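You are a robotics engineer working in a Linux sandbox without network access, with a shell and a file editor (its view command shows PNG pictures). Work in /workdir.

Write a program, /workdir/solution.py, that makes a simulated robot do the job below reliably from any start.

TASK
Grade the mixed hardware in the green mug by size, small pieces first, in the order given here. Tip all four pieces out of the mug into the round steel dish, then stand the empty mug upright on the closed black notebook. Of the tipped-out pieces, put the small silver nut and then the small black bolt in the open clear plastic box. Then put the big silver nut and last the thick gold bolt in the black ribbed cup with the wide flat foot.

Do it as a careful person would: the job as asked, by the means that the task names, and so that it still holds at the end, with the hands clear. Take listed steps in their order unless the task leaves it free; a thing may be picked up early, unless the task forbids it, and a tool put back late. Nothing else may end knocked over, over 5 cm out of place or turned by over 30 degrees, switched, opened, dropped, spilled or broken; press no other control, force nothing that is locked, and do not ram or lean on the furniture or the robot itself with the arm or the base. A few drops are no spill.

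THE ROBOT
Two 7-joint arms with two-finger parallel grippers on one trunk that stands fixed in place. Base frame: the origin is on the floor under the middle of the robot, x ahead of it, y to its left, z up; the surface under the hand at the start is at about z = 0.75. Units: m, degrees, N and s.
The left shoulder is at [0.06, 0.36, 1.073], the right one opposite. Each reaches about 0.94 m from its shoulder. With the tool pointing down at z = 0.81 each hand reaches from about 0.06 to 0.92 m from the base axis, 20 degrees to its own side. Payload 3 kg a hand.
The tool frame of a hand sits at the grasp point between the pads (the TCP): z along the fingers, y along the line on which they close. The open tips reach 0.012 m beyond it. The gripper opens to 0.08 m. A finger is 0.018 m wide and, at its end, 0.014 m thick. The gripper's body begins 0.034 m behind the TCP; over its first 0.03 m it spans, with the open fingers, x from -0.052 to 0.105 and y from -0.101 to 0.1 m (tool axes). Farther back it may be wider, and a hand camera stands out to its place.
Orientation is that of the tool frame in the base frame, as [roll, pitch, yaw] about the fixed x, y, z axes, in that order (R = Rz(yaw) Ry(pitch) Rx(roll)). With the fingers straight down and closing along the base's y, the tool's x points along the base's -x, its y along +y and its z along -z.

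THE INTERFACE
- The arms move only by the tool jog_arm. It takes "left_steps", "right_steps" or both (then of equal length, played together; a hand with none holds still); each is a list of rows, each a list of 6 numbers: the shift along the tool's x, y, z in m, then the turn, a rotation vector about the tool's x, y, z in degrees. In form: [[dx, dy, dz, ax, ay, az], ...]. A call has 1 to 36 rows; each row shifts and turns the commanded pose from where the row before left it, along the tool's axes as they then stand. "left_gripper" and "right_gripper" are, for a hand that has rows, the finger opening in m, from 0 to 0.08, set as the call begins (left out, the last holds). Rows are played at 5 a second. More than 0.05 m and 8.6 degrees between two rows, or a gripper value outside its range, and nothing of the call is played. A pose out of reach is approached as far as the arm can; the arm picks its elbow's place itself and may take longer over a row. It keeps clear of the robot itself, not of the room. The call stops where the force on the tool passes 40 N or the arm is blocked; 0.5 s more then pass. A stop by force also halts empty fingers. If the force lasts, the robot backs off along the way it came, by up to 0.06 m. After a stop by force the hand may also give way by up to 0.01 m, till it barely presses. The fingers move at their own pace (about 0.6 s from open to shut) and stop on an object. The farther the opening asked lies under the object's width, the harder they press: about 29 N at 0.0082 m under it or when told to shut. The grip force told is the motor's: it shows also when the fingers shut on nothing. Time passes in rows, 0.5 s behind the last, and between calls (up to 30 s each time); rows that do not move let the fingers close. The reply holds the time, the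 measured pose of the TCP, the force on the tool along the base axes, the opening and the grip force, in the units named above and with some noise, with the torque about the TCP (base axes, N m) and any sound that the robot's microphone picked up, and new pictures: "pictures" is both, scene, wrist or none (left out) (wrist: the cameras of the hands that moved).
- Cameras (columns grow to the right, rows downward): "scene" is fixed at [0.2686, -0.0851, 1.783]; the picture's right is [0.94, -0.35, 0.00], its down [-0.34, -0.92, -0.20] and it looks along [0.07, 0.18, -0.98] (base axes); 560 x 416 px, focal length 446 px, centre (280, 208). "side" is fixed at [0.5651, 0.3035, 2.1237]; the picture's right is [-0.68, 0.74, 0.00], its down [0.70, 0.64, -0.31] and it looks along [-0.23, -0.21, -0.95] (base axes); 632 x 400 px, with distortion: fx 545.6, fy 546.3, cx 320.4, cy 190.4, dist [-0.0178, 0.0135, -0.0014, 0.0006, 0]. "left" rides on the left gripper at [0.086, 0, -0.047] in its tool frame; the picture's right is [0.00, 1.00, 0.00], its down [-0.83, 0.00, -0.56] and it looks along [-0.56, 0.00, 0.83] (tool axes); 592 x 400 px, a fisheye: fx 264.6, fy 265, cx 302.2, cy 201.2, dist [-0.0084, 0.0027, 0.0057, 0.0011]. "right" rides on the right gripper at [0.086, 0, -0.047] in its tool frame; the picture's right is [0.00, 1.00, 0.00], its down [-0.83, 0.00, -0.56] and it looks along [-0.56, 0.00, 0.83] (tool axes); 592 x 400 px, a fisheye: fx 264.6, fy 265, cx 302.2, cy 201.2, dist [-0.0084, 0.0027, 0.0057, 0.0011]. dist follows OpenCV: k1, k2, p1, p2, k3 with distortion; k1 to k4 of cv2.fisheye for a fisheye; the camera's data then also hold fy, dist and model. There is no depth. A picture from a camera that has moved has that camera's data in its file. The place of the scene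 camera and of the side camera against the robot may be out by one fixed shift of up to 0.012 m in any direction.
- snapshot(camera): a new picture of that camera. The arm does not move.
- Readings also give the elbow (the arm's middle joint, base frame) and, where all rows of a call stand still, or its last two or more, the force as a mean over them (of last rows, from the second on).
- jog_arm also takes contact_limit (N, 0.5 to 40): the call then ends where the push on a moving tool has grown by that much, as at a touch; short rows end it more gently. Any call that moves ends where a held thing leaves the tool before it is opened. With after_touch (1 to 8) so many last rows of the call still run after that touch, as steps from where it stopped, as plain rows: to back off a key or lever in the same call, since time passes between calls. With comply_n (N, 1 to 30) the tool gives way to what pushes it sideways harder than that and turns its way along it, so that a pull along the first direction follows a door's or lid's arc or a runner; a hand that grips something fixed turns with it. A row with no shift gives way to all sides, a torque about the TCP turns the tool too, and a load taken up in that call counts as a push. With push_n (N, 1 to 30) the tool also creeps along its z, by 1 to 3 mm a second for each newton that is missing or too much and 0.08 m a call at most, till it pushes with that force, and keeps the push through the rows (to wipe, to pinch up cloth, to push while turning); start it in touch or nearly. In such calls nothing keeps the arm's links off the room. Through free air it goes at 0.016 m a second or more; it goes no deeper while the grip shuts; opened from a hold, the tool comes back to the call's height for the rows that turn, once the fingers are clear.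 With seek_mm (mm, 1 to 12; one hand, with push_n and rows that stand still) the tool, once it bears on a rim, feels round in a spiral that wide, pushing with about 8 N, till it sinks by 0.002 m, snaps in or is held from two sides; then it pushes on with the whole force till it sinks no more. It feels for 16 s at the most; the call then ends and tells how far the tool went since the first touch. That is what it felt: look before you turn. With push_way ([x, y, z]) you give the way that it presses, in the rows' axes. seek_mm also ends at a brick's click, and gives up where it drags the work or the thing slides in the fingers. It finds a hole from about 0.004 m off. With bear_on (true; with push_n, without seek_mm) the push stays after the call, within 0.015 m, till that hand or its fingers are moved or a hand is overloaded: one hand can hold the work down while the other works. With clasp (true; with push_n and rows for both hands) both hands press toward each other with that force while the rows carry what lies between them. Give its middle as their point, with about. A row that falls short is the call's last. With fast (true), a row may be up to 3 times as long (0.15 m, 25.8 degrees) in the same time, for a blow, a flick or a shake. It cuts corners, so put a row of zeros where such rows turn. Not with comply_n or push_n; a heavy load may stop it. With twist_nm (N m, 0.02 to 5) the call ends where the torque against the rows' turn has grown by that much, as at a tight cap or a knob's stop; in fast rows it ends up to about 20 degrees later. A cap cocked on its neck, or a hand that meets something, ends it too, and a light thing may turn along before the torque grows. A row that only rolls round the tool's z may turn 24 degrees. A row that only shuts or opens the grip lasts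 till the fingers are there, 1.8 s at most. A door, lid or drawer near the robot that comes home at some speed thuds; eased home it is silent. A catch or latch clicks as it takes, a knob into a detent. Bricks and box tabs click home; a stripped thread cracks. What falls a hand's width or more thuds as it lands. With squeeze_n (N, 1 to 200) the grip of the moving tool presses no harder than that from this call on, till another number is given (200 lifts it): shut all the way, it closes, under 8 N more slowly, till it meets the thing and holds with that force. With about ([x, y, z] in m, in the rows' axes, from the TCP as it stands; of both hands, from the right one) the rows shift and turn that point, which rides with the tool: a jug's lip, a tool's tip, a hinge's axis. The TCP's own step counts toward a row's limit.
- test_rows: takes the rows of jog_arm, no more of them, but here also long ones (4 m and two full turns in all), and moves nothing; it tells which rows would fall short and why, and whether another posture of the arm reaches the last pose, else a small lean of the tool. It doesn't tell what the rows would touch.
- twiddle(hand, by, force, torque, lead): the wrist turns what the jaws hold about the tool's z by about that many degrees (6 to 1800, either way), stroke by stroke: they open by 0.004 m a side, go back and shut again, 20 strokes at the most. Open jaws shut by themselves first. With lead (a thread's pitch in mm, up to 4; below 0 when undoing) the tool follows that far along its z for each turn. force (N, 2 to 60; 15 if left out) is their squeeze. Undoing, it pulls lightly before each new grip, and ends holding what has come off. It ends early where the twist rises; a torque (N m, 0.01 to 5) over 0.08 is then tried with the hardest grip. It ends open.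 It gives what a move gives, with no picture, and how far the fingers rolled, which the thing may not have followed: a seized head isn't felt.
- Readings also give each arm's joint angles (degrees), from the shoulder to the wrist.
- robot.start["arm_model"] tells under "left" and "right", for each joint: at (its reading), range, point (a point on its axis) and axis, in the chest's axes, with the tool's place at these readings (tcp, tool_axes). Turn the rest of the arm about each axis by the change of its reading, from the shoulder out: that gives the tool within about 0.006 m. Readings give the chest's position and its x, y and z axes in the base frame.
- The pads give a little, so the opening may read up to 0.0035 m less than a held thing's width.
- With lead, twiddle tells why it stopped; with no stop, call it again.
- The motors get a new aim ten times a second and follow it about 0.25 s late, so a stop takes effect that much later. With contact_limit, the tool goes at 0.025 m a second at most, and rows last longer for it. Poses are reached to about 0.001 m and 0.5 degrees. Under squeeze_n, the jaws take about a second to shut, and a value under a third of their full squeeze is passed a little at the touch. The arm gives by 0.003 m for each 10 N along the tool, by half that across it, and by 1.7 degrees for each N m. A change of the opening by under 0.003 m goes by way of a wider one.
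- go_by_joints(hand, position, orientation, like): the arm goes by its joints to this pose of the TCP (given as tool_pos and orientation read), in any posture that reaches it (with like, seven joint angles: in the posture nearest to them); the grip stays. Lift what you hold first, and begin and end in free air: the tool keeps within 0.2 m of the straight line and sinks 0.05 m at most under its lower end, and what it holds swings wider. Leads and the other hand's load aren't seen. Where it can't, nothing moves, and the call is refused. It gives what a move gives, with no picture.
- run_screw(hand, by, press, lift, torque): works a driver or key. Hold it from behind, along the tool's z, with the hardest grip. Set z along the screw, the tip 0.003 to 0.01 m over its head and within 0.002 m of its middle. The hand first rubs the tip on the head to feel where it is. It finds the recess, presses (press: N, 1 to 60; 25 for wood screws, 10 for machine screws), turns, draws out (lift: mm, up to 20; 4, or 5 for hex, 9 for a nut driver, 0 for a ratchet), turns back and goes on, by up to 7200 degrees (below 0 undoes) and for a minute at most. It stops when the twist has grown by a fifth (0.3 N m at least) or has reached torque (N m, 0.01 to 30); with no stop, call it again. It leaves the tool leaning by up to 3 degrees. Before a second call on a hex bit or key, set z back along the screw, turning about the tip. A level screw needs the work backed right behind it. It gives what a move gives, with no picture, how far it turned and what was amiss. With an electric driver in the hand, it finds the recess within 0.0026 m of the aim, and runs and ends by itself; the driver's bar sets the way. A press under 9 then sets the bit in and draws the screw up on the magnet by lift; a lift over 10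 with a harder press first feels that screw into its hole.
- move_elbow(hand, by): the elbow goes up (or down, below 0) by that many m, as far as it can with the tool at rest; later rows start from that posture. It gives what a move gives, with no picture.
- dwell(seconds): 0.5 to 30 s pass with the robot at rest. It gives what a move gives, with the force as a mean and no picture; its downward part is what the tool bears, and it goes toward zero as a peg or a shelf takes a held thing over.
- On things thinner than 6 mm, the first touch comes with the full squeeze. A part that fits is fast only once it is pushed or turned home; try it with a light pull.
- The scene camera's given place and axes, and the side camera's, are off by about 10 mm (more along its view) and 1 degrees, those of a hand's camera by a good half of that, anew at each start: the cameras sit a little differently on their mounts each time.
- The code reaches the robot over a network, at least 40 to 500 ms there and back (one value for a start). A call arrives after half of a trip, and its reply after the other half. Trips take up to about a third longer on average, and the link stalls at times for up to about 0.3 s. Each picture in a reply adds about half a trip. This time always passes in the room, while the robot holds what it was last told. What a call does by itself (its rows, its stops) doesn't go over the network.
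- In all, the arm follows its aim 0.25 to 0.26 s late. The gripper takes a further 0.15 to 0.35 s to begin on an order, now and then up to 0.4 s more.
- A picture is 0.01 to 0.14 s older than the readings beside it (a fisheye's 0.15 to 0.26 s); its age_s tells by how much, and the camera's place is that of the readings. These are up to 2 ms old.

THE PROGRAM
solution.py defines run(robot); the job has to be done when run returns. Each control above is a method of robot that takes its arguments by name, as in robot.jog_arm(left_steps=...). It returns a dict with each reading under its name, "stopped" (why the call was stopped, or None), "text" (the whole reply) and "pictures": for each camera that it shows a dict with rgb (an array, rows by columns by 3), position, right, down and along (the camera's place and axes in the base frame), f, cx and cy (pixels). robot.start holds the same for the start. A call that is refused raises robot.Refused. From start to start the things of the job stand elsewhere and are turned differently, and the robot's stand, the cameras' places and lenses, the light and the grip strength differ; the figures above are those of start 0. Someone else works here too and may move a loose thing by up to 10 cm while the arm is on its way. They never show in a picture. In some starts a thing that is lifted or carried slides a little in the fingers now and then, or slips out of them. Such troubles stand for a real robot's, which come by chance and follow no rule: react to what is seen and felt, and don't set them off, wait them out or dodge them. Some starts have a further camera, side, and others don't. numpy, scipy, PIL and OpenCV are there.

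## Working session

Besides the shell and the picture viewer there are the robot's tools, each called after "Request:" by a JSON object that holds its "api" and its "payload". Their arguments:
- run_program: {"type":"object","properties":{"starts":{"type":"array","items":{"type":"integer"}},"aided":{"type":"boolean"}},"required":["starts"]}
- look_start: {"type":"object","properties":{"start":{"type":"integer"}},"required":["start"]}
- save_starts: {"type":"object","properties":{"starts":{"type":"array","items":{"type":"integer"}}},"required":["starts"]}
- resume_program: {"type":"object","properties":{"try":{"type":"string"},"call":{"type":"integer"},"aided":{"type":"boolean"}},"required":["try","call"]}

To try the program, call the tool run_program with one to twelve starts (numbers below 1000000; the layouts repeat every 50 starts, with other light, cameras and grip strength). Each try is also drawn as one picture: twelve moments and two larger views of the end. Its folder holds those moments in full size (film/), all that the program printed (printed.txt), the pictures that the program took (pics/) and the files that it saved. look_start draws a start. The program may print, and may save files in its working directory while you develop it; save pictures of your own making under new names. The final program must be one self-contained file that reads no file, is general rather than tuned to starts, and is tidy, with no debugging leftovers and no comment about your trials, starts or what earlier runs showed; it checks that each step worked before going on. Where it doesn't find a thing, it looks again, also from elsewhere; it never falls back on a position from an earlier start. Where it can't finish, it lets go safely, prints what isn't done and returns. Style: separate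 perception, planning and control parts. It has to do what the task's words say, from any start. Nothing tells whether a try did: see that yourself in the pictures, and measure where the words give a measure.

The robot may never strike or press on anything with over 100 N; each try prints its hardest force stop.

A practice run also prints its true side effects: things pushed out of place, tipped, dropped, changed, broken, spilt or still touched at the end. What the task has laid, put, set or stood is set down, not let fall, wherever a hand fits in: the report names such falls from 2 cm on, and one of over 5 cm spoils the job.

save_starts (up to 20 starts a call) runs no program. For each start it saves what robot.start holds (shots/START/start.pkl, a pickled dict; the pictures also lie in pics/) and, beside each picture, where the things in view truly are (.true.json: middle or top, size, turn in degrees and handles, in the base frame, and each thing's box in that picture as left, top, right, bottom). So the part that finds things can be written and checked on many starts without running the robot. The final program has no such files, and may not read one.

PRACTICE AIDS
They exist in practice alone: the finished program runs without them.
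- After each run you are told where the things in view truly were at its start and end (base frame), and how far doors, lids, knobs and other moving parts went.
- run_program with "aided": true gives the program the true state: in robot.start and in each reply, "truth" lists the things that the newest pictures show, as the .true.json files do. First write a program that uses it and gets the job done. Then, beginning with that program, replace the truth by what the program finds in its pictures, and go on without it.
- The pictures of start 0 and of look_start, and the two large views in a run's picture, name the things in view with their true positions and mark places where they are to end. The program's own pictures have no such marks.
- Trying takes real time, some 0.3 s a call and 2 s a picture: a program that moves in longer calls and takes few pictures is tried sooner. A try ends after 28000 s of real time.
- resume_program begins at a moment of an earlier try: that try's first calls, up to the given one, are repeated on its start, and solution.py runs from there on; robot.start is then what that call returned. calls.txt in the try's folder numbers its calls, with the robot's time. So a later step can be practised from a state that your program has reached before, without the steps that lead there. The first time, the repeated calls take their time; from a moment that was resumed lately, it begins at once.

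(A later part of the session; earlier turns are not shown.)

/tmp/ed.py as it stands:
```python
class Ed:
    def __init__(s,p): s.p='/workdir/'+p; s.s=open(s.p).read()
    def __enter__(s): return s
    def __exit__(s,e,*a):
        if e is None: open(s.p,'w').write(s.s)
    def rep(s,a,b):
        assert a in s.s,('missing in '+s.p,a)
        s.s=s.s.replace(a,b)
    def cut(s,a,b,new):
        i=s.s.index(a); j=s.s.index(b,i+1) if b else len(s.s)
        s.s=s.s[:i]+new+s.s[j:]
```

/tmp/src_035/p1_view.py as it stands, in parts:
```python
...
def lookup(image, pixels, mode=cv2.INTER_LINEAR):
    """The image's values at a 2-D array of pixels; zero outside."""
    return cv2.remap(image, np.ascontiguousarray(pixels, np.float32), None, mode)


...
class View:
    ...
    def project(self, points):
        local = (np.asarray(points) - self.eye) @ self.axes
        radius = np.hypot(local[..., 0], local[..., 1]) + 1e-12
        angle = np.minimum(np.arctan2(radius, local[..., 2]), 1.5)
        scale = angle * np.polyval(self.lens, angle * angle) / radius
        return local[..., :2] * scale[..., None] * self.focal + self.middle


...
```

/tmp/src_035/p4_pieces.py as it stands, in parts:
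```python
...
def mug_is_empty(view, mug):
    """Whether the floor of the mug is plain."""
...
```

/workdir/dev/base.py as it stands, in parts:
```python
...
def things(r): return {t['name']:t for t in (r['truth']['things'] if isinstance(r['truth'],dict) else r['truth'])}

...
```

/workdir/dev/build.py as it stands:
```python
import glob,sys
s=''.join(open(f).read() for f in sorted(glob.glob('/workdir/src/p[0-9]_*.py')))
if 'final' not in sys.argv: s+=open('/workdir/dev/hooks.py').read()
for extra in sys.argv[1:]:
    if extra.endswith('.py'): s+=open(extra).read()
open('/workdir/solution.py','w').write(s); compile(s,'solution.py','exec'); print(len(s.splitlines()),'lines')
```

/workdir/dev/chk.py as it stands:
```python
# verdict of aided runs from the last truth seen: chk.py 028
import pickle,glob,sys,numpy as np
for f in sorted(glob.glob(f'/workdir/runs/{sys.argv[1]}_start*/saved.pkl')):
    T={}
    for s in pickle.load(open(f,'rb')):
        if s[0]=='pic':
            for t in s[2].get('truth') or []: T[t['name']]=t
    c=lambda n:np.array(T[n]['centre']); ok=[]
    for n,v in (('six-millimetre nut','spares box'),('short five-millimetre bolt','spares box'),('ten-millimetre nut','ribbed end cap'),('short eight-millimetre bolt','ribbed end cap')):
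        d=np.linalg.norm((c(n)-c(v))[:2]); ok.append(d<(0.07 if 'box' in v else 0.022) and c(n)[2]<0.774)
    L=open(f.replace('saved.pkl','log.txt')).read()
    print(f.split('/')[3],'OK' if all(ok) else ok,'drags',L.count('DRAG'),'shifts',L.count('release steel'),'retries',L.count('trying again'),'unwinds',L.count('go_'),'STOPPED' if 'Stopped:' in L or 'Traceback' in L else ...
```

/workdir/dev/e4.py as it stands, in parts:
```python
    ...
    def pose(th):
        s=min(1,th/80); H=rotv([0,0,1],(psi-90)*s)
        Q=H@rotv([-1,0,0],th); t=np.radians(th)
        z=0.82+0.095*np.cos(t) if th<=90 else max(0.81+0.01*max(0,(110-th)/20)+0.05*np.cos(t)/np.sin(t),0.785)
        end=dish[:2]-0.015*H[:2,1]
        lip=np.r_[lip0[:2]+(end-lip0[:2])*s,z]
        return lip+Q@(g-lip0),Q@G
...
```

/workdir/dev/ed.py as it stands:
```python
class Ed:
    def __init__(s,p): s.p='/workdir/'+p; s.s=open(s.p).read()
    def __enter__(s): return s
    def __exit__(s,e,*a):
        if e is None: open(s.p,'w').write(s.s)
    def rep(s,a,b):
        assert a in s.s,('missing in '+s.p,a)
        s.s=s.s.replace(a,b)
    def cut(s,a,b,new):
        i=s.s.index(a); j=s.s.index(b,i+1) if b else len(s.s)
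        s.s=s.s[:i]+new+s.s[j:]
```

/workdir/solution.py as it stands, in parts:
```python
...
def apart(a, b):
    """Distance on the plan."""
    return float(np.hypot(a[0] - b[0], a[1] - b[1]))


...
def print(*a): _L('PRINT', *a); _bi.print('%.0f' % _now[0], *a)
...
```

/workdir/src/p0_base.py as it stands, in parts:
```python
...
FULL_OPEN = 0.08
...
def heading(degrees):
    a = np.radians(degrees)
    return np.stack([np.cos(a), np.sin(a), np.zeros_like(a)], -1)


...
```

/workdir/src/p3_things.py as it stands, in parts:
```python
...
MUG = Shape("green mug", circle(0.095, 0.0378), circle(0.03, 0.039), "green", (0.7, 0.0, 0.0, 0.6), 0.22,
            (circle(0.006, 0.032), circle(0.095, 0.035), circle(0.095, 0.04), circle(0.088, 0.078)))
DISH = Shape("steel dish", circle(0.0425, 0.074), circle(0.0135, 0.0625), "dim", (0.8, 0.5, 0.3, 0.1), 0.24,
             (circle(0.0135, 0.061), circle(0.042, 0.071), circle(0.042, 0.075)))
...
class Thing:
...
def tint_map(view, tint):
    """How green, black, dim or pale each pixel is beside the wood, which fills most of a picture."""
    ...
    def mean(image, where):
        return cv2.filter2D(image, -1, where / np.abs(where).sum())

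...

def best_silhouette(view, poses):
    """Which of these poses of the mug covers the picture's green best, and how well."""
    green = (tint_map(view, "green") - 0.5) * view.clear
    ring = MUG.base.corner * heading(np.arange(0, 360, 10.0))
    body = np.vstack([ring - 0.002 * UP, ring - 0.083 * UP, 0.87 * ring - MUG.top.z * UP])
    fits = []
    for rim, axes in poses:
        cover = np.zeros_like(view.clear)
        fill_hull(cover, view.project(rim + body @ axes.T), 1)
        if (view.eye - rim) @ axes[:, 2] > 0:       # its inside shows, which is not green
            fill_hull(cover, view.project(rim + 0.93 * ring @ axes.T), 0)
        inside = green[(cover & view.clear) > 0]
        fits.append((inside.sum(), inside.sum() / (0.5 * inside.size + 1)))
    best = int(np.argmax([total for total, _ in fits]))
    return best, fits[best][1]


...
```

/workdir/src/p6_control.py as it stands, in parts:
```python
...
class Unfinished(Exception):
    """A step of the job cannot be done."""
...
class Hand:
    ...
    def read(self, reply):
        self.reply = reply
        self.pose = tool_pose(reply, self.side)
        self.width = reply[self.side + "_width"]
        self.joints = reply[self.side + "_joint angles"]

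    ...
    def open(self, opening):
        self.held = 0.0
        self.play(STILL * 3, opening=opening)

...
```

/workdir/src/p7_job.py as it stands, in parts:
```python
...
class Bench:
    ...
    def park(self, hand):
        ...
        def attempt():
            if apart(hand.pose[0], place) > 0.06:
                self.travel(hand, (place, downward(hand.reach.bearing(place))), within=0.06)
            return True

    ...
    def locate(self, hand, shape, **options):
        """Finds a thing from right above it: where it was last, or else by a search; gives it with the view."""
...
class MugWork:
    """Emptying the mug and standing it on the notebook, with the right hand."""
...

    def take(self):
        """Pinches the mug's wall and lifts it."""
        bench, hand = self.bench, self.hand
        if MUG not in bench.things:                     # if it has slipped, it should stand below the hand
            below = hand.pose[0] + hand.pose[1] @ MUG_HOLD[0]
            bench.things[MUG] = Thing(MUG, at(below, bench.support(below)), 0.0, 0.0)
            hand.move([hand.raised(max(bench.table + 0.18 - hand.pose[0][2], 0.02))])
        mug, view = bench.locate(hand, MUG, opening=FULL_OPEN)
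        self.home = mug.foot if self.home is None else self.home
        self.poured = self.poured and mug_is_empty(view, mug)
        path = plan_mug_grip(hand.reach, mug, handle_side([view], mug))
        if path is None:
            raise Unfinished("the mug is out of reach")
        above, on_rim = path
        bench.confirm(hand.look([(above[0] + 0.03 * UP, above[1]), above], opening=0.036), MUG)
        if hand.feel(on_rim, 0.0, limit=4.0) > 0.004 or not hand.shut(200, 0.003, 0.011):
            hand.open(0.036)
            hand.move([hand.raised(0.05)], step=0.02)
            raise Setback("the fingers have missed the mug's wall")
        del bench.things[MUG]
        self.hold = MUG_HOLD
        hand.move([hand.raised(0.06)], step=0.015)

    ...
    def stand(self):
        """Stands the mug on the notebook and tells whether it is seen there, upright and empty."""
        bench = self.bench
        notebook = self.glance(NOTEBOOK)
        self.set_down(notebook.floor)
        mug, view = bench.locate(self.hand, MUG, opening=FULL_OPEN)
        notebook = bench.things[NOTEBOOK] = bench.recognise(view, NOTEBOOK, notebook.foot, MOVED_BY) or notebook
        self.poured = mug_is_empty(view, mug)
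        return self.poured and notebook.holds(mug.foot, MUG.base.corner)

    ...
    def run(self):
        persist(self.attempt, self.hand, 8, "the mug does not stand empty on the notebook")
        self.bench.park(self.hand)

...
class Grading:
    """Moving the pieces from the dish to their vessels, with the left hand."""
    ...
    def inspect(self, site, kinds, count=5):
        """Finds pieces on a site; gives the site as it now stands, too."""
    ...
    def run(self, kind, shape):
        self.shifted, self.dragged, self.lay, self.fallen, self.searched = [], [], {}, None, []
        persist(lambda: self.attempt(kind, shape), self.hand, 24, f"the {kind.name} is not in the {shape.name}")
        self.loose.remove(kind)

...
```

```bash
cd /workdir && cat > /tmp/e5.py <<'EOF'
import sys; sys.path.insert(0,'/workdir/dev')
from ed import Ed
with Ed('src/p3_things.py') as e:
    e.rep('''def best_silhouette(''','''def mug_is_upright(view, mug):
    """Whether a view from above shows the inside of the mug where its mouth should be."""
    mouth = mug.rim + heading(np.arange(0, 360, 15.0))[:, None] * np.array([[0.01], [0.02], [0.028]])
    return lookup(tint_map(view, "green"), view.project(mouth)).mean() < 0.25


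def best_silhouette(''')
with Ed('src/p7_job.py') as e:
    e.rep('''    def take(self):
''','''    def look_in(self):
        """Finds the mug from above and sees whether it is empty; gives it with the view."""
        mug, view = self.bench.locate(self.hand, MUG, opening=FULL_OPEN)
        if not mug_is_upright(view, mug):
            raise Unfinished("the mug has fallen over")
        self.poured = self.poured and mug_is_empty(view, mug)
        return mug, view

    def take(self):
''')
    e.rep('''        mug, view = bench.locate(hand, MUG, opening=FULL_OPEN)
        self.home = mug.foot if self.home is None else self.home
        self.poured = self.poured and mug_is_empty(view, mug)
''','''        mug, view = self.look_in()
        self.home = mug.foot if self.home is None else self.home
''')
    e.rep('''        mug, view = bench.locate(self.hand, MUG, opening=FULL_OPEN)
        notebook = bench''','''        mug, view = self.look_in()
        notebook = bench''')
    e.rep('''        self.poured = mug_is_empty(view, mug)
        return self.poured and''','''        return self.poured and''')
EOF
python3 /tmp/e5.py && python3 dev/build.py && python3 dev/chk.py 035 | cut -c1-200
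```

```text
1835 lines
035_start351 OK drags 0 shifts 1 retries 0 unwinds 0 
035_start354 OK drags 0 shifts 1 retries 1 unwinds 0 
035_start357 OK drags 0 shifts 3 retries 1 unwinds 1 
035_start362 [np.False_, np.False_, np.False_, np.False_] drags 0 shifts 0 retries 0 unwinds 0 STOPPED
035_start365 OK drags 1 shifts 1 retries 1 unwinds 0 
035_start369 OK drags 0 shifts 0 retries 0 unwinds 0 
035_start373 OK drags 1 shifts 1 retries 1 unwinds 0 
035_start376 [np.False_, np.False_, np.False_, np.False_] drags 0 shifts 0 retries 7 unwinds 0 STOPPED
035_start379 OK drags 1 shifts 2 retries 2 unwinds 0 
035_start384 OK drags 0 shifts 2 retries 0 unwinds 0 
035_start386 OK drags 0 shifts 2 retries 0 unwinds 0 
035_start389 OK drags 0 shifts 2 retries 1 unwinds 0 
```

Request:
{"api": "run_program", "payload": {"starts": [376,362,310,426], "aided": true}}

```text
start 376: the program ran to its end; ended at 356 s after 99 calls; force stops 0; side effects: none; picture: runs/036_start376/film.png
truly, at the start (base frame, m): mug middle [0.4, -0.298, 0.797], turned -90.0 degrees; steel parts dish middle [0.364, -0.051, 0.771], turned -156.0 degrees; notebook middle [0.625, -0.197, 0.756], turned 87.0 degrees; spares box middle [0.434, 0.285, 0.78], turned -82.0 degrees; ten-millimetre nut middle [0.396, -0.262, 0.761], turned -90.0 degrees; ribbed end cap middle [0.802, 0.148, 0.762], turned 88.0 degrees; short eight-millimetre bolt middle [0.421, -0.284, 0.762], turned -90.0 degrees; big silver bolt middle [0.6, -0.4, 0.771], turned -78.0 degrees; big silver nut middle [0.6, -0.4, 0.765], turned -78.0 degrees; yellow bolt middle [0.565, -0.34, 0.768], turned -78.0 degrees; soldering iron middle [0.694, -0.615, 0.793], turned -90.0 degrees; green circuit board middle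 [0.68, -0.5, 0.76], turned -82.0 degrees
truly, at the end (base frame, m): mug middle [0.618, -0.21, 0.81], turned -132.0 degrees; steel parts dish middle [0.364, -0.051, 0.771], turned -156.0 degrees; notebook middle [0.625, -0.197, 0.756], turned 87.0 degrees; spares box middle [0.434, 0.285, 0.78], turned -82.0 degrees; ten-millimetre nut middle [0.804, 0.149, 0.762], turned -13.0 degrees; ribbed end cap middle [0.802, 0.148, 0.762], turned 88.0 degrees; short eight-millimetre bolt middle [0.801, 0.14, 0.759], turned 176.0 degrees; big silver bolt middle [0.6, -0.4, 0.771], turned -78.0 degrees; big silver nut middle [0.6, -0.4, 0.765], turned -78.0 degrees; yellow bolt middle [0.565, -0.34, 0.768], turned -78.0 degrees; yellow nut middle [0.565, -0.34, 0.764], turned -78.0 degrees; soldering iron middle [0.694, -0.615, 0.793], turned -90.0 degrees; green circuit board middle [0.68, -0.5, 0.76], turned -82.0 degrees
truly, parts that move: controller power button slides from 0 (shut) to 2 (open) mm: -0 at the start, -0 to -0 on the way, -0 at the end; touch pad slides from 0 (shut) to 1 (open) mm: -0 at the start, -0 to -0 on the way, -0 at the end

start 362: the program ran to its end; ended at 384 s after 100 calls; force stops 0; side effects: none; picture: runs/036_start362/film.png
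truly, at the start (base frame, m): mug middle [0.35, -0.298, 0.797], turned -90.0 degrees; steel parts dish middle [0.308, -0.096, 0.771], turned -143.0 degrees; notebook middle [0.6, -0.201, 0.756], turned 77.0 degrees; six-millimetre nut middle [0.348, -0.298, 0.759], turned -90.0 degrees; spares box middle [0.303, 0.219, 0.78], turned -129.0 degrees; ten-millimetre nut middle [0.346, -0.262, 0.761], turned -90.0 degrees; ribbed end cap middle [0.491, 0.055, 0.762], turned -126.0 degrees; short eight-millimetre bolt middle [0.371, -0.284, 0.762], turned -90.0 degrees; yellow bolt middle [0.515, -0.34, 0.768], turned -78.0 degrees; yellow nut middle [0.515, -0.34, 0.764], turned -78.0 degrees; big silver bolt middle [0.55, -0.4, 0.771], turned -78.0 degrees; big silver nut middle [0.55, -0.4, 0.765], turned -78.0 degrees; vented controller lid middle [0.559, 0.228, 0.784], turned -61.0 degrees
truly, at the end (base frame, m): mug middle [0.589, -0.209, 0.81], turned -144.0 degrees; steel parts dish middle [0.308, -0.096, 0.771], turned -142.0 degrees; notebook middle [0.6, -0.201, 0.756], turned 77.0 degrees; six-millimetre nut middle [0.312, 0.226, 0.759], turned 152.0 degrees; spares box middle [0.303, 0.219, 0.78], turned -129.0 degrees; short five-millimetre bolt middle [0.285, 0.196, 0.757], turned -39.0 degrees; ten-millimetre nut middle [0.491, 0.056, 0.758], turned -155.0 degrees; ribbed end cap middle [0.491, 0.055, 0.762], turned -126.0 degrees; short eight-millimetre bolt middle [0.493, 0.057, 0.766], turned 160.0 degrees; big silver bolt middle [0.55, -0.4, 0.771], turned -78.0 degrees; big silver nut middle [0.55, -0.4, 0.765], turned -78.0 degrees; yellow bolt middle [0.515, -0.34, 0.768], turned -78.0 degrees; yellow nut middle [0.515, -0.34, 0.764],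 turned -78.0 degrees; soldering iron middle [0.644, -0.615, 0.793], turned -90.0 degrees; green circuit board middle [0.63, -0.5, 0.76], turned -82.0 degrees; black controller box cord middle [0.667, 0.478, 0.764]
truly, parts that move: controller power button slides from 0 (shut) to 2 (open) mm: -0 at the start, -0 to -0 on the way, -0 at the end; touch pad slides from 0 (shut) to 1 (open) mm: -0 at the start, -0 to -0 on the way, -0 at the end

start 310: the program ran to its end; ended at 368 s after 98 calls; force stops 0; side effects: none; picture: runs/036_start310/film.png
truly, at the start (base frame, m): mug middle [0.35, -0.298, 0.797], turned -90.0 degrees; steel parts dish middle [0.315, -0.098, 0.771], turned 64.0 degrees; notebook middle [0.56, -0.21, 0.756], turned -90.0 degrees; spares box middle [0.293, 0.388, 0.78], turned -107.0 degrees; ten-millimetre nut middle [0.346, -0.262, 0.761], turned -90.0 degrees; ribbed end cap middle [0.55, -0.035, 0.762], turned -48.0 degrees; short eight-millimetre bolt middle [0.371, -0.284, 0.762], turned -90.0 degrees; big silver bolt middle [0.55, -0.4, 0.771], turned -78.0 degrees; big silver nut middle [0.55, -0.4, 0.765], turned -78.0 degrees; yellow bolt middle [0.515, -0.34, 0.768], turned -78.0 degrees; soldering iron middle [0.644, -0.615, 0.793], turned -90.0 degrees
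truly, at the end (base frame, m): mug middle [0.546, -0.221, 0.81], turned -141.0 degrees; steel parts dish middle [0.315, -0.098, 0.771], turned 64.0 degrees; notebook middle [0.56, -0.21, 0.756], turned -90.0 degrees; spares box middle [0.293, 0.388, 0.78], turned -107.0 degrees; ten-millimetre nut middle [0.559, -0.027, 0.758], turned 132.0 degrees; ribbed end cap middle [0.55, -0.035, 0.762], turned -48.0 degrees; short eight-millimetre bolt middle [0.547, -0.039, 0.759], turned -48.0 degrees; big silver bolt middle [0.55, -0.4, 0.771], turned -78.0 degrees; big silver nut middle [0.55, -0.4, 0.765], turned -78.0 degrees; yellow bolt middle [0.515, -0.34, 0.768], turned -78.0 degrees; yellow nut middle [0.515, -0.34, 0.764], turned -78.0 degrees; soldering iron middle [0.644, -0.615, 0.793], turned -90.0 degrees; green circuit board middle [0.63, -0.5, 0.76], turned -82.0 degrees; black controller box cord middle [0.667, 0.478, 0.764]; controller plug middle [0.768, 0.6, 0.88], turned -90.0 degrees; soldering iron cord middle [0.581, -0.701, 0.757]
truly, parts that move: controller power button slides from 0 (shut) to 2 (open) mm: -0 at the start, -0 to -0 on the way, -0 at the end; touch pad slides from 0 (shut) to 1 (open) mm: -0 at the start, -0 to -0 on the way, -0 at the end

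start 426: the program ran to its end; ended at 421 s after 113 calls; force stops 0; side effects: none; picture: runs/036_start426/film.png
truly, at the start (base frame, m): mug middle [0.4, -0.298, 0.797], turned -90.0 degrees; steel parts dish middle [0.364, -0.051, 0.771], turned -156.0 degrees; notebook middle [0.625, -0.197, 0.756], turned 87.0 degrees; spares box middle [0.434, 0.285, 0.78], turned -82.0 degrees; short five-millimetre bolt middle [0.381, -0.289, 0.76], turned -85.0 degrees; ten-millimetre nut middle [0.396, -0.262, 0.761], turned -90.0 degrees; ribbed end cap middle [0.802, 0.148, 0.762], turned 88.0 degrees; short eight-millimetre bolt middle [0.421, -0.284, 0.762], turned -90.0 degrees; big silver bolt middle [0.6, -0.4, 0.771], turned -78.0 degrees; big silver nut middle [0.6, -0.4, 0.765], turned -78.0 degrees; vented controller lid middle [0.609, 0.228, 0.784], turned -61.0 degrees; yellow bolt middle [0.565, -0.34, 0.768], turned -78.0 degrees; yellow nut middle [0.565, -0.34, 0.764], turned -78.0 degrees; black controller box middle [0.616, 0.231, 0.766], turned -69.0 degrees; green circuit board middle [0.68, -0.5, 0.76], turned -82.0 degrees; soldering iron middle [0.694, -0.615, 0.793], turned -90.0 degrees
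truly, at the end (base frame, m): mug middle [0.614, -0.208, 0.81], turned -140.0 degrees; steel parts dish middle [0.364, -0.051, 0.771], turned -156.0 degrees; notebook middle [0.625, -0.197, 0.756], turned 87.0 degrees; spares box middle [0.434, 0.285, 0.78], turned -82.0 degrees; ten-millimetre nut middle [0.801, 0.15, 0.758], turned 104.0 degrees; ribbed end cap middle [0.802, 0.148, 0.762], turned 88.0 degrees; short eight-millimetre bolt middle [0.805, 0.148, 0.767], turned -19.0 degrees; big silver bolt middle [0.6, -0.4, 0.771], turned -78.0 degrees; big silver nut middle [0.6, -0.4, 0.765], turned -78.0 degrees; yellow bolt middle [0.565, -0.34, 0.768], turned -78.0 degrees; yellow nut middle [0.565, -0.34, 0.764], turned -78.0 degrees; soldering iron middle [0.694, -0.615, 0.793], turned -90.0 degrees; green circuit board middle [0.68, -0.5, 0.76], turned -82.0 degrees
truly, parts that move: controller power button slides from 0 (shut) to 2 (open) mm: -0 at the start, -0 to -0 on the way, -0 at the end; touch pad slides from 0 (shut) to 1 (open) mm: -0 at the start, -0 to -0 on the way, -0 at the end
```

```bash
cd /workdir && cat dev/resume.py; python3 dev/chk.py 036; grep -h inhand runs/036_*/log.txt | cut -c1-70
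```

```text
def _resumed(robot):
    import json
    name, call, done, *fell = json.load(open('/workdir/dev/resume.json'))
    S = _pk.load(open(f'/workdir/runs/{name}/saved.pkl', 'rb')); _now[1] = call
    robot.start['_call'] = call
    robot.start.setdefault('arm_model', _pk.load(open('/workdir/shots/0/start.pkl', 'rb'))['arm_model'])
    bench = Bench(robot); by = {x.name: x for x in (MUG, DISH, NOTEBOOK, BOX, CUP)}
    for e in S:
        if e[0] == 'mount': getattr(bench, e[1]).mount = e[2]; _saved.append(e)
        if e[0] == 'thing' and e[1] <= call and e[6] and (e[5] > 0.05) and (by[e[3]] is not MUG or e[6][2] > 0.3):
            bench.things[by[e[3]]] = Thing(by[e[3]], *e[6])
    for e in S:
        if e[0] == 'pic' and e[1] <= 6:
            _saved.append(e); r = dict(e[2]); r['pictures'] = {k: {**p, 'rgb': cv2.imdecode(p['rgb'], 1)} for k, p in r['pictures'].items()}
            bench.first_views += [View(r, k, getattr(bench, k).mount) for k in r['pictures']]
    bench.table = bench.things[DISH].foot[2]
    g = Grading(bench)
    for kind, _ in ORDER[:done]: g.loose.remove(kind)
    if fell:
        _at = g.attempt
        def first(kind, shape):
            g.fallen = g.hand.pose[0]; g.attempt = _at; return _at(kind, shape)
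        g.attempt = first
    for kind, shape in ORDER[done:]: g.run(kind, shape)
    bench.park(g.hand)
_run = _resumed
036_start310 OK drags 0 shifts 0 retries 0 unwinds 0 
036_start362 OK drags 0 shifts 0 retries 0 unwinds 1 
036_start376 OK drags 0 shifts 0 retries 0 unwinds 0 
036_start426 OK drags 0 shifts 1 retries 0 unwinds 0 
 13  67.6 inhand pivot 0 tilt 45 true 45
 19  94.2 inhand pivot 2 tilt 43 true 45
 13  70.7 inhand pivot 0 tilt 45 true 44
 19  98.8 inhand pivot 0 tilt 45 true 44
 13  67.2 inhand pivot 2 tilt 43 true 44
 19  93.7 inhand pivot 0 tilt 43 true 41
 13  69.8 inhand pivot 2 tilt 43 true 45
 19  97.6 inhand pivot 2 tilt 45 true 45
```

```bash
cd /workdir && python3 - <<'EOF'
s=open('dev/resume.py').read()
i=s.index('    g = Grading(bench)')
open('dev/resume_mug.py','w').write(s[:i]+'''    m = MugWork(bench); m.home = bench.things.pop(MUG).foot; m.poured = True; bench.right.held = 0.0062
    bench.right.easy_joints = [6.7, -25.7, 6.9, 132.2, 3.1, 73.3, 12.0]
    m.run()
    g = Grading(bench)
    g.inspect(bench.things[DISH], g.loose)
_run = _resumed
''')
EOF
echo '["035_start376", 18, 0]' > dev/resume.json; python3 dev/build.py dev/resume_mug.py
```

```text
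1858 lines
```

Request:
{"api": "resume_program", "payload": {"try": "035_start376", "call": 18, "aided": true}}

```text
start 376: the program ran to its end; ended at 183 s after 28 calls; force stops 0; side effects: none; picture: runs/037_start376/film.png
truly, at the start (base frame, m): mug middle [0.4, -0.298, 0.797], turned -90.0 degrees; steel parts dish middle [0.364, -0.051, 0.771], turned -156.0 degrees; notebook middle [0.625, -0.197, 0.756], turned 87.0 degrees; spares box middle [0.434, 0.285, 0.78], turned -82.0 degrees; ten-millimetre nut middle [0.396, -0.262, 0.761], turned -90.0 degrees; ribbed end cap middle [0.802, 0.148, 0.762], turned 88.0 degrees; short eight-millimetre bolt middle [0.421, -0.284, 0.762], turned -90.0 degrees; big silver bolt middle [0.6, -0.4, 0.771], turned -78.0 degrees; big silver nut middle [0.6, -0.4, 0.765], turned -78.0 degrees; yellow bolt middle [0.565, -0.34, 0.768], turned -78.0 degrees; soldering iron middle [0.694, -0.615, 0.793], turned -90.0 degrees; green circuit board middle [0.68, -0.5, 0.76], turned -82.0 degrees
truly, at the end (base frame, m): mug middle [0.614, -0.208, 0.81], turned -140.0 degrees; steel parts dish middle [0.364, -0.051, 0.771], turned -157.0 degrees; notebook middle [0.625, -0.197, 0.756], turned 87.0 degrees; six-millimetre nut middle [0.381, 0.001, 0.766], turned -23.0 degrees; spares box middle [0.434, 0.285, 0.78], turned -82.0 degrees; short five-millimetre bolt middle [0.331, -0.033, 0.767], turned 159.0 degrees; ten-millimetre nut middle [0.381, -0.008, 0.771], turned 48.0 degrees; ribbed end cap middle [0.802, 0.148, 0.762], turned 88.0 degrees; short eight-millimetre bolt middle [0.349, 0.001, 0.769], turned -169.0 degrees; vented controller lid middle [0.609, 0.228, 0.784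], turned -61.0 degrees; yellow bolt middle [0.565, -0.34, 0.768], turned -78.0 degrees; black controller box middle [0.616, 0.231, 0.766], turned -69.0 degrees; big silver bolt middle [0.6, -0.4, 0.771], turned -78.0 degrees; big silver nut middle [0.6, -0.4, 0.765], turned -78.0 degrees; soldering iron middle [0.694, -0.615, 0.793], turned -90.0 degrees; green circuit board middle [0.68, -0.5, 0.76], turned -82.0 degrees
truly, parts that move: touch pad slides from 0 (shut) to 1 (open) mm: -0 at the start, -0 to -0 on the way, -0 at the end
102 the mug does not stand empty on the notebook: the mug has turned in the fingers; trying again
```

```bash
cd /workdir
echo '["034_start310", 40, 0, 1]' > dev/resume.json; sed -i 's/for kind, shape in ORDER\[done:\]: g.run(kind, shape)/for kind, shape in ORDER[done:done + (1 if fell else 4)]: g.run(kind, shape)/' dev/resume.py; python3 dev/build.py dev/resume.py
```

```text
1862 lines
```

Request:
{"api": "resume_program", "payload": {"try": "034_start310", "call": 40, "aided": true}}

```text
start 310: the program ran to its end; ended at 2373 s after 683 calls; force stops 0; side effects: none; picture: runs/038_start310/film.png
truly, at the start (base frame, m): mug middle [0.35, -0.298, 0.797], turned -90.0 degrees; steel parts dish middle [0.315, -0.098, 0.771], turned 64.0 degrees; notebook middle [0.56, -0.21, 0.756], turned -90.0 degrees; spares box middle [0.293, 0.388, 0.78], turned -107.0 degrees; ten-millimetre nut middle [0.346, -0.262, 0.761], turned -90.0 degrees; ribbed end cap middle [0.55, -0.035, 0.762], turned -48.0 degrees; short eight-millimetre bolt middle [0.371, -0.284, 0.762], turned -90.0 degrees; big silver bolt middle [0.55, -0.4, 0.771], turned -78.0 degrees; big silver nut middle [0.55, -0.4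, 0.765], turned -78.0 degrees; yellow bolt middle [0.515, -0.34, 0.768], turned -78.0 degrees; soldering iron middle [0.644, -0.615, 0.793], turned -90.0 degrees
truly, at the end (base frame, m): mug middle [0.547, -0.22, 0.81], turned -141.0 degrees; steel parts dish middle [0.315, -0.098, 0.771], turned 64.0 degrees; notebook middle [0.56, -0.21, 0.756], turned -90.0 degrees; six-millimetre nut middle [0.274, 0.298, 0.752], turned -135.0 degrees; spares box middle [0.293, 0.388, 0.78], turned -107.0 degrees; short five-millimetre bolt middle [0.268, -0.116, 0.768], turned -35.0 degrees; ten-millimetre nut middle [0.358, -0.077, 0.768], turned 2.0 degrees; ribbed end cap middle [0.55, -0.035, 0.762], turned -48.0 degrees; short eight-millimetre bolt middle [0.307, -0.078, 0.769], turned 156.0 degrees; vented controller lid middle [0.559, 0.228, 0.784], turned -61.0 degrees; black controller box middle [0.566, 0.231, 0.766], turned -69.0 degrees; big silver bolt middle [0.55, -0.4, 0.771], turned -78.0 degrees; big silver nut middle [0.55, -0.4, 0.765], turned -78.0 degrees; yellow bolt middle [0.515, -0.34, 0.768], turned -78.0 degrees; yellow nut middle [0.515, -0.34, 0.764], turned -78.0 degrees; soldering iron middle [0.644, -0.615, 0.793], turned -90.0 degrees
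truly, parts that move: touch pad slides from 0 (shut) to 1 (open) mm: -0 at the start, -0 to -0 on the way, -0 at the end; controller power button slides from 0 (shut) to 2 (open) mm: -0 at the start, -0 to -0 on the way, -0 at the end
rying again
742 the small silver nut is not in the clear box: the fingers have missed the small silver nut; trying again
833 the small silver nut is not in the clear box: the fingers have missed the small silver nut; trying again
933 the small silver nut is not in the clear box: the fingers have missed the small silver nut; trying again
1018 the small silver nut is not in the clear box: the fingers have missed the small silver nut; trying again
1115 the small silver nut is not in the clear box: the fingers have missed the small silver nut; trying again
1204 the small silver nut is not in the clear box: the fingers have missed the small silver nut; trying again
1282 the small silver nut is not in the clear box: the fingers have missed the small silver nut; trying again
1371 the small silver nut is not in the clear box: the fingers have missed the small silver nut; trying again
1458 the small silver nut is not in the clear box: the fingers have missed the small silver nut; trying again
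1568 the small silver nut is not in the clear box: the fingers have missed the small silver nut; trying again
1653 the small silver nut is not in the clear box: the fingers have missed the small silver nut; trying again
1736 the small silver nut is not in the clear box: the fingers have missed the small silver nut; trying again
1827 the small silver nut is not in the clear box: the fingers have missed the small silver nut; trying again
1913 the small silver nut is not in the clear box: the fingers have missed the small silver nut; trying again
1995 the small silver nut is not in the clear box: the fingers have missed the small silver nut; trying again
2087 the small silver nut is not in the clear box: the fingers have missed the small silver nut; trying again
2173 the small silver nut is not in the clear box: the fingers have missed the small silver nut; trying again
2271 the small silver nut is not in the clear box: the fingers have missed the small silver nut; trying again
2373 the small silver nut is not in the clear box: the fingers have missed the small silver nut; trying again
  File "solution.py", line 1739, in run
    persist(lambda: self.attempt(kind, shape), self.hand, 24, f"the {kind.name} is not in the {shape.name}")
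    ~~~~~~~^^^^^^^^^^^^^^^^^^^^^^^^^^^^^^^^^^^^^^^^^^^^^^^^^^^^^^^^^^^^^^^^^^^^^^^^^^^^^^^^^^^^^^^^^^^^^^^^^
  File "solution.py", line 1279, in persist
    raise Unfinished(failure)
<run_path>.Unfinished: the small silver nut is not in the clear box
```

```bash
cd /workdir && python3 dev/build.py final && grep -E " grasp " runs/038_start310/log.txt | cut -c1-130 | head -8; grep -A7 -m2 " grasp " runs/038_start310/log.txt | grep "  \. " | cut -c1-170
```

```text
1768 lines
 61 237.4 grasp small silver nut firm cost 15.0 width 11.4 open 21.6 at [277.1 289.8 774.6] lean 29 0.4s
 87 323.7 grasp small silver nut  cost 16.6 width 10.0 open 20.5 at [276.7 285.8 768.9] lean 35 0.4s
118 425.6 grasp small silver nut firm cost 19.0 width 11.5 open 21.7 at [277.2 289.7 774.6] lean 29 0.6s
144 507.3 grasp small silver nut  cost 21.6 width 10.4 open 21.0 at [276.5 285.8 769.8] lean 35 0.4s
175 606.9 grasp small silver nut  cost 21.7 width 10.1 open 20.8 at [272.9 284.  774.9] lean 29 0.5s
213 728.6 grasp small silver nut firm cost 23.0 width 11.5 open 21.7 at [277.2 289.5 774.6] lean 29 0.3s
241 815.8 grasp small silver nut  cost 24.4 width 10.0 open 20.3 at [276.9 285.9 768.9] lean 35 0.4s
272 916.2 grasp small silver nut firm cost 27.5 width 11.6 open 21.7 at [276.8 291.6 771.5] lean 36 0.4s
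 62 246.3   . l jog 36 {'left_gripper': 0.021552561627554825} [276.3 290.  820.3] w21.7 f [ 0.3 -0.2 -0.3] q [ -4  -4  29 169 -17  42 109] PIC 
 63 248.7   . l jog 9 {'contact_limit': 3.0} [277.6 289.2 779.8] w21.7 f [ 0.4  0.1 -0.8] q [  5   7  16 167 -30  35 119]  
 64 250.1   . l jog 4 {'contact_limit': 3.0} [277.4 290.4 774.6] w21.7 f [ 0.1  0.7 -0.4] q [ 12   8   9 167 -30  33 119]  
 65 252.4   . l jog 3 {'left_gripper': 0.0} [276.9 290.1 774.6] w0.0 f [-0.1 -0.8  0.4] q [ 12   8  10 166 -30  34 119]  
 66 254.0   . l jog 3 {'left_gripper': 0.021552561627554825} [276.9 290.  774.6] w22.0 f [ 0.3 -0.5 -0.2] q [ 12   8  10 166 -30  34 119]  
 67 255.2   . l jog 3  [276.4 290.2 819. ] w22.0 f [-0.4  0.4 -0.3] q [ 12  -4  12 169 -19  41 110]  
 88 330.9   . l jog 28 {'left_gripper': 0.020479326699405664} [276.2 285.3 827.2] w20.0 f [1.1 0.  0.5] q [ 38  -4  -6 168 -33  47 -24] PIC 
 89 331.9   . l jog 2 {'contact_limit': 3.0} [277.  286.1 823.6] w20.0 f [0.4 0.1 0.6] q [ 37  -3  -6 168 -34  46 -23]  
 90 335.7   . l jog 16 {'contact_limit': 3.0} [277.1 286.4 768.4] w20.0 f [0.2 0.  0.7] q [ 37  12  -7 165 -42  37 -15]  
 91 338.0   . l jog 3 {'left_gripper': 0.0} [277.  286.5 768.4] w0.5 f [ 0.6 -0.1  0.4] q [ 37  12  -7 165 -42  37 -15]  
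 92 339.6   . l jog 3 {'left_gripper': 0.020479326699405664} [277.  286.5 768.4] w20.5 f [-0.8  0.6  0. ] q [ 37  12  -7 165 -42  37 -15]  
 93 341.1   . l jog 4  [275.8 285.2 827.1] w20.5 f [-0.4  0.5 -0.7] q [ 37  -4  -5 168 -34  47 -24]  
```

```bash
cd /workdir
python3 - <<'EOF'
import ast,re,collections
s=open('solution.py').read(); t=ast.parse(s)
names=collections.Counter(re.findall(r'[A-Za-z_][A-Za-z_0-9]*',s))
defs=set()
for n in ast.walk(t):
    if isinstance(n,(ast.FunctionDef,ast.ClassDef)): defs.add(n.name)
    if isinstance(n,ast.Name) and isinstance(n.ctx,ast.Store): defs.add(n.id)
    if isinstance(n,ast.Attribute) and isinstance(n.ctx,ast.Store): defs.add(n.attr)
    if isinstance(n,ast.arg): defs.add(n.arg)
print('used once:',[d for d in defs if names[d]==1])
for f in ast.walk(t):
    if isinstance(f,ast.FunctionDef):
        st={n.id for n in ast.walk(f) if isinstance(n,ast.Name) and isinstance(n.ctx,ast.Store)}|{a.arg for a in f.args.args}
        ld={n.id for n in ast.walk(f) if isinstance(n,ast.Name) and isinstance(n.ctx,ast.Load)}
        u=st-ld-{'_','self'}
        if u: print(f.name,u)
print('long',[i for i,l in enumerate(s.splitlines()) if len(l)>120], 'lines',len(s.splitlines()))
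print(re.findall(r'.*(?:truth|open\(.[\'"]|pickle|debug|TODO|trial|start\d).*',s))
EOF
sed -n '/Perception: the cameras\|^def calibrate/,/^# ====.*$/p' src/p2_mount.py | head -5; cat src/p2_mount.py | head -76; tail -22 solution.py
```

```text
used once: []
long [] lines 1768
[]
def calibrate(views, table):
    """The mount's error and the table's height under which all views agree on the wood's grain."""
    eyes, frames = np.array([v.given_eye for v in views]), np.array([v.given_axes for v in views])
    prior = np.r_[np.zeros(6), table]
    spread = np.array([0.008] * 3 + [0.012] * 3 + [0.005])
# ======================================================================================
# Perception: how a hand camera really sits on its mount
# ======================================================================================

def grain_matches(views, table, pitch, reach, plain_only):
    """Pairs of points of the table's plane at which two views show the same patch of it."""
    half = 16
    middle = np.mean([at(view.tool[0], table) for view in views], 0)
    window = np.ones((2 * half + 1,) * 2, np.uint8)
    sheets = [Sheet(view, middle, 0.35, pitch) for view in views]
    textures, usable = [], []
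    for sheet in sheets:
        bright = sheet.log.mean(2)
        textures.append(blur(bright, 1.0) - blur(bright, 5.0))
        good = cv2.erode(sheet.clear * (sheet.grain < 0.0023), window) > 0
        if plain_only:
            good &= cv2.morphologyEx(bright, cv2.MORPH_GRADIENT, window) < 0.6
        usable.append(good)
    margin = half + reach
    steps = range(margin, len(textures[0]) - margin, half)
    matches = []
    for (i, j), row, column in itertools.product(itertools.combinations(range(len(views)), 2), steps, steps):
        if not (usable[i][row, column] and usable[j][row, column]):
            continue
        patch = textures[i][row - half:row + half + 1, column - half:column + half + 1]
        area = textures[j][row - margin:row + margin + 1, column - margin:column + margin + 1]
        likeness = cv2.matchTemplate(area, patch, cv2.TM_CCOEFF_NORMED)
        _, peak, _, (u, v) = cv2.minMaxLoc(likeness)
        if peak < 0.6 or min(u, v) < 1 or max(u, v) > 2 * reach - 1:
            continue
        n = likeness[v - 1:v + 2, u - 1:u + 2]
        mixed = (n[2, 2] - n[2, 0] - n[0, 2] + n[0, 0]) / 4
        curvature = -np.array([[n[1, 0] + n[1, 2] - 2 * peak, mixed], [mixed, n[0, 1] + n[2, 1] - 2 * peak]])
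        sharpness, ways = np.linalg.eigh(curvature)
        if sharpness[0] > 1e-4:
            slope = np.array([n[1, 2] - n[1, 0], n[2, 1] - n[0, 1]]) / 2
            shift = np.clip(np.linalg.solve(curvature, slope), -1, 1) + [u - reach, v - reach]
            trust = np.maximum(sharpness - 0.25 * (1 - peak), 1e-5) / (1.03 - peak)
            point = sheets[i].points[row, column]
            matches.append((i, j, (point - views[i].eye) @ views[i].axes,
                            (point + at(shift * pitch, 0) - views[j].eye) @ views[j].axes, (ways * np.sqrt(trust)).T))
    return [np.array(column) for column in zip(*matches)]


def calibrate(views, table):
    """The mount's error and the table's height under which all views agree on the wood's grain."""
    eyes, frames = np.array([v.given_eye for v in views]), np.array([v.given_axes for v in views])
    prior = np.r_[np.zeros(6), table]
    spread = np.array([0.008] * 3 + [0.012] * 3 + [0.005])
    guess = prior

    def on_table(x, index, rays):
        eye = eyes[index] + frames[index] @ x[:3]
        way = np.einsum("nij,nj->ni", frames[index], Rotation.from_rotvec(x[3:6]).apply(rays))
        return (eye + way * ((x[6] - eye[:, 2:]) / way[:, 2:]))[:, :2]

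    rounds = (0.002, 18, False, 0.003), (0.001, 8, True, 0.001), (0.001, 4, True, 0.0004)
    for pitch, reach, plain_only, noise in rounds:
        matches = grain_matches(views, guess[6], pitch, reach, plain_only)
        if not matches:
            break
        i, j, first, second, weights = matches

        def misfit(x, scale):
            gaps = np.einsum("nij,nj->ni", weights, on_table(x, i, first) - on_table(x, j, second))
            return np.r_[gaps.ravel() / scale, (x - prior) / spread]

        for scale in (4 * noise, 2 * noise, noise):
            guess = least_squares(misfit, guess, loss="cauchy", x_scale=spread, args=(scale,)).x
        for view in views:
            view.remount(guess)
    return guess[:6], guess[6]



def run(robot):
    """Does the steps in their order, and ends with both hands empty and out of the way."""
    bench = Bench(robot)
    mug_work, grading = MugWork(bench), Grading(bench)
    steps = [("tip the pieces into the dish and stand the mug on the notebook", mug_work.run)]
    steps += [(f"put the {kind.name} in the {shape.name}", functools.partial(grading.run, kind, shape))
              for kind, shape in ORDER]
    try:
        bench.survey()
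        bench.park(bench.left)
        while steps:
            steps[0][1]()
            steps.pop(0)
    except (Unfinished, Setback, robot.Refused) as trouble:
        print(f"Stopped: {trouble}. Not done: " + "; ".join(name for name, _ in steps) + ".")
    for work in (mug_work, grading):
        try:
            work.let_go()
            bench.park(work.hand)
        except (Unfinished, Setback, robot.Refused) as trouble:
            print(f"The {work.hand.side} hand is not clear: {trouble}.")
```

```bash
cd /workdir && python3 - <<'EOF'
import sys; sys.path.insert(0,'/workdir/dev')
from ed import Ed
with Ed('src/p7_job.py') as e:
    e.rep('if apart(hand.pose[0], place) > 0.06:','if np.linalg.norm(hand.pose[0] - place) > 0.06:')
EOF
python3 dev/build.py final && cp solution.py /tmp/final_039.py && md5sum solution.py
```

```text
1768 lines
6daf5fe1d8dbdef55951413da417fb0a  solution.py
```

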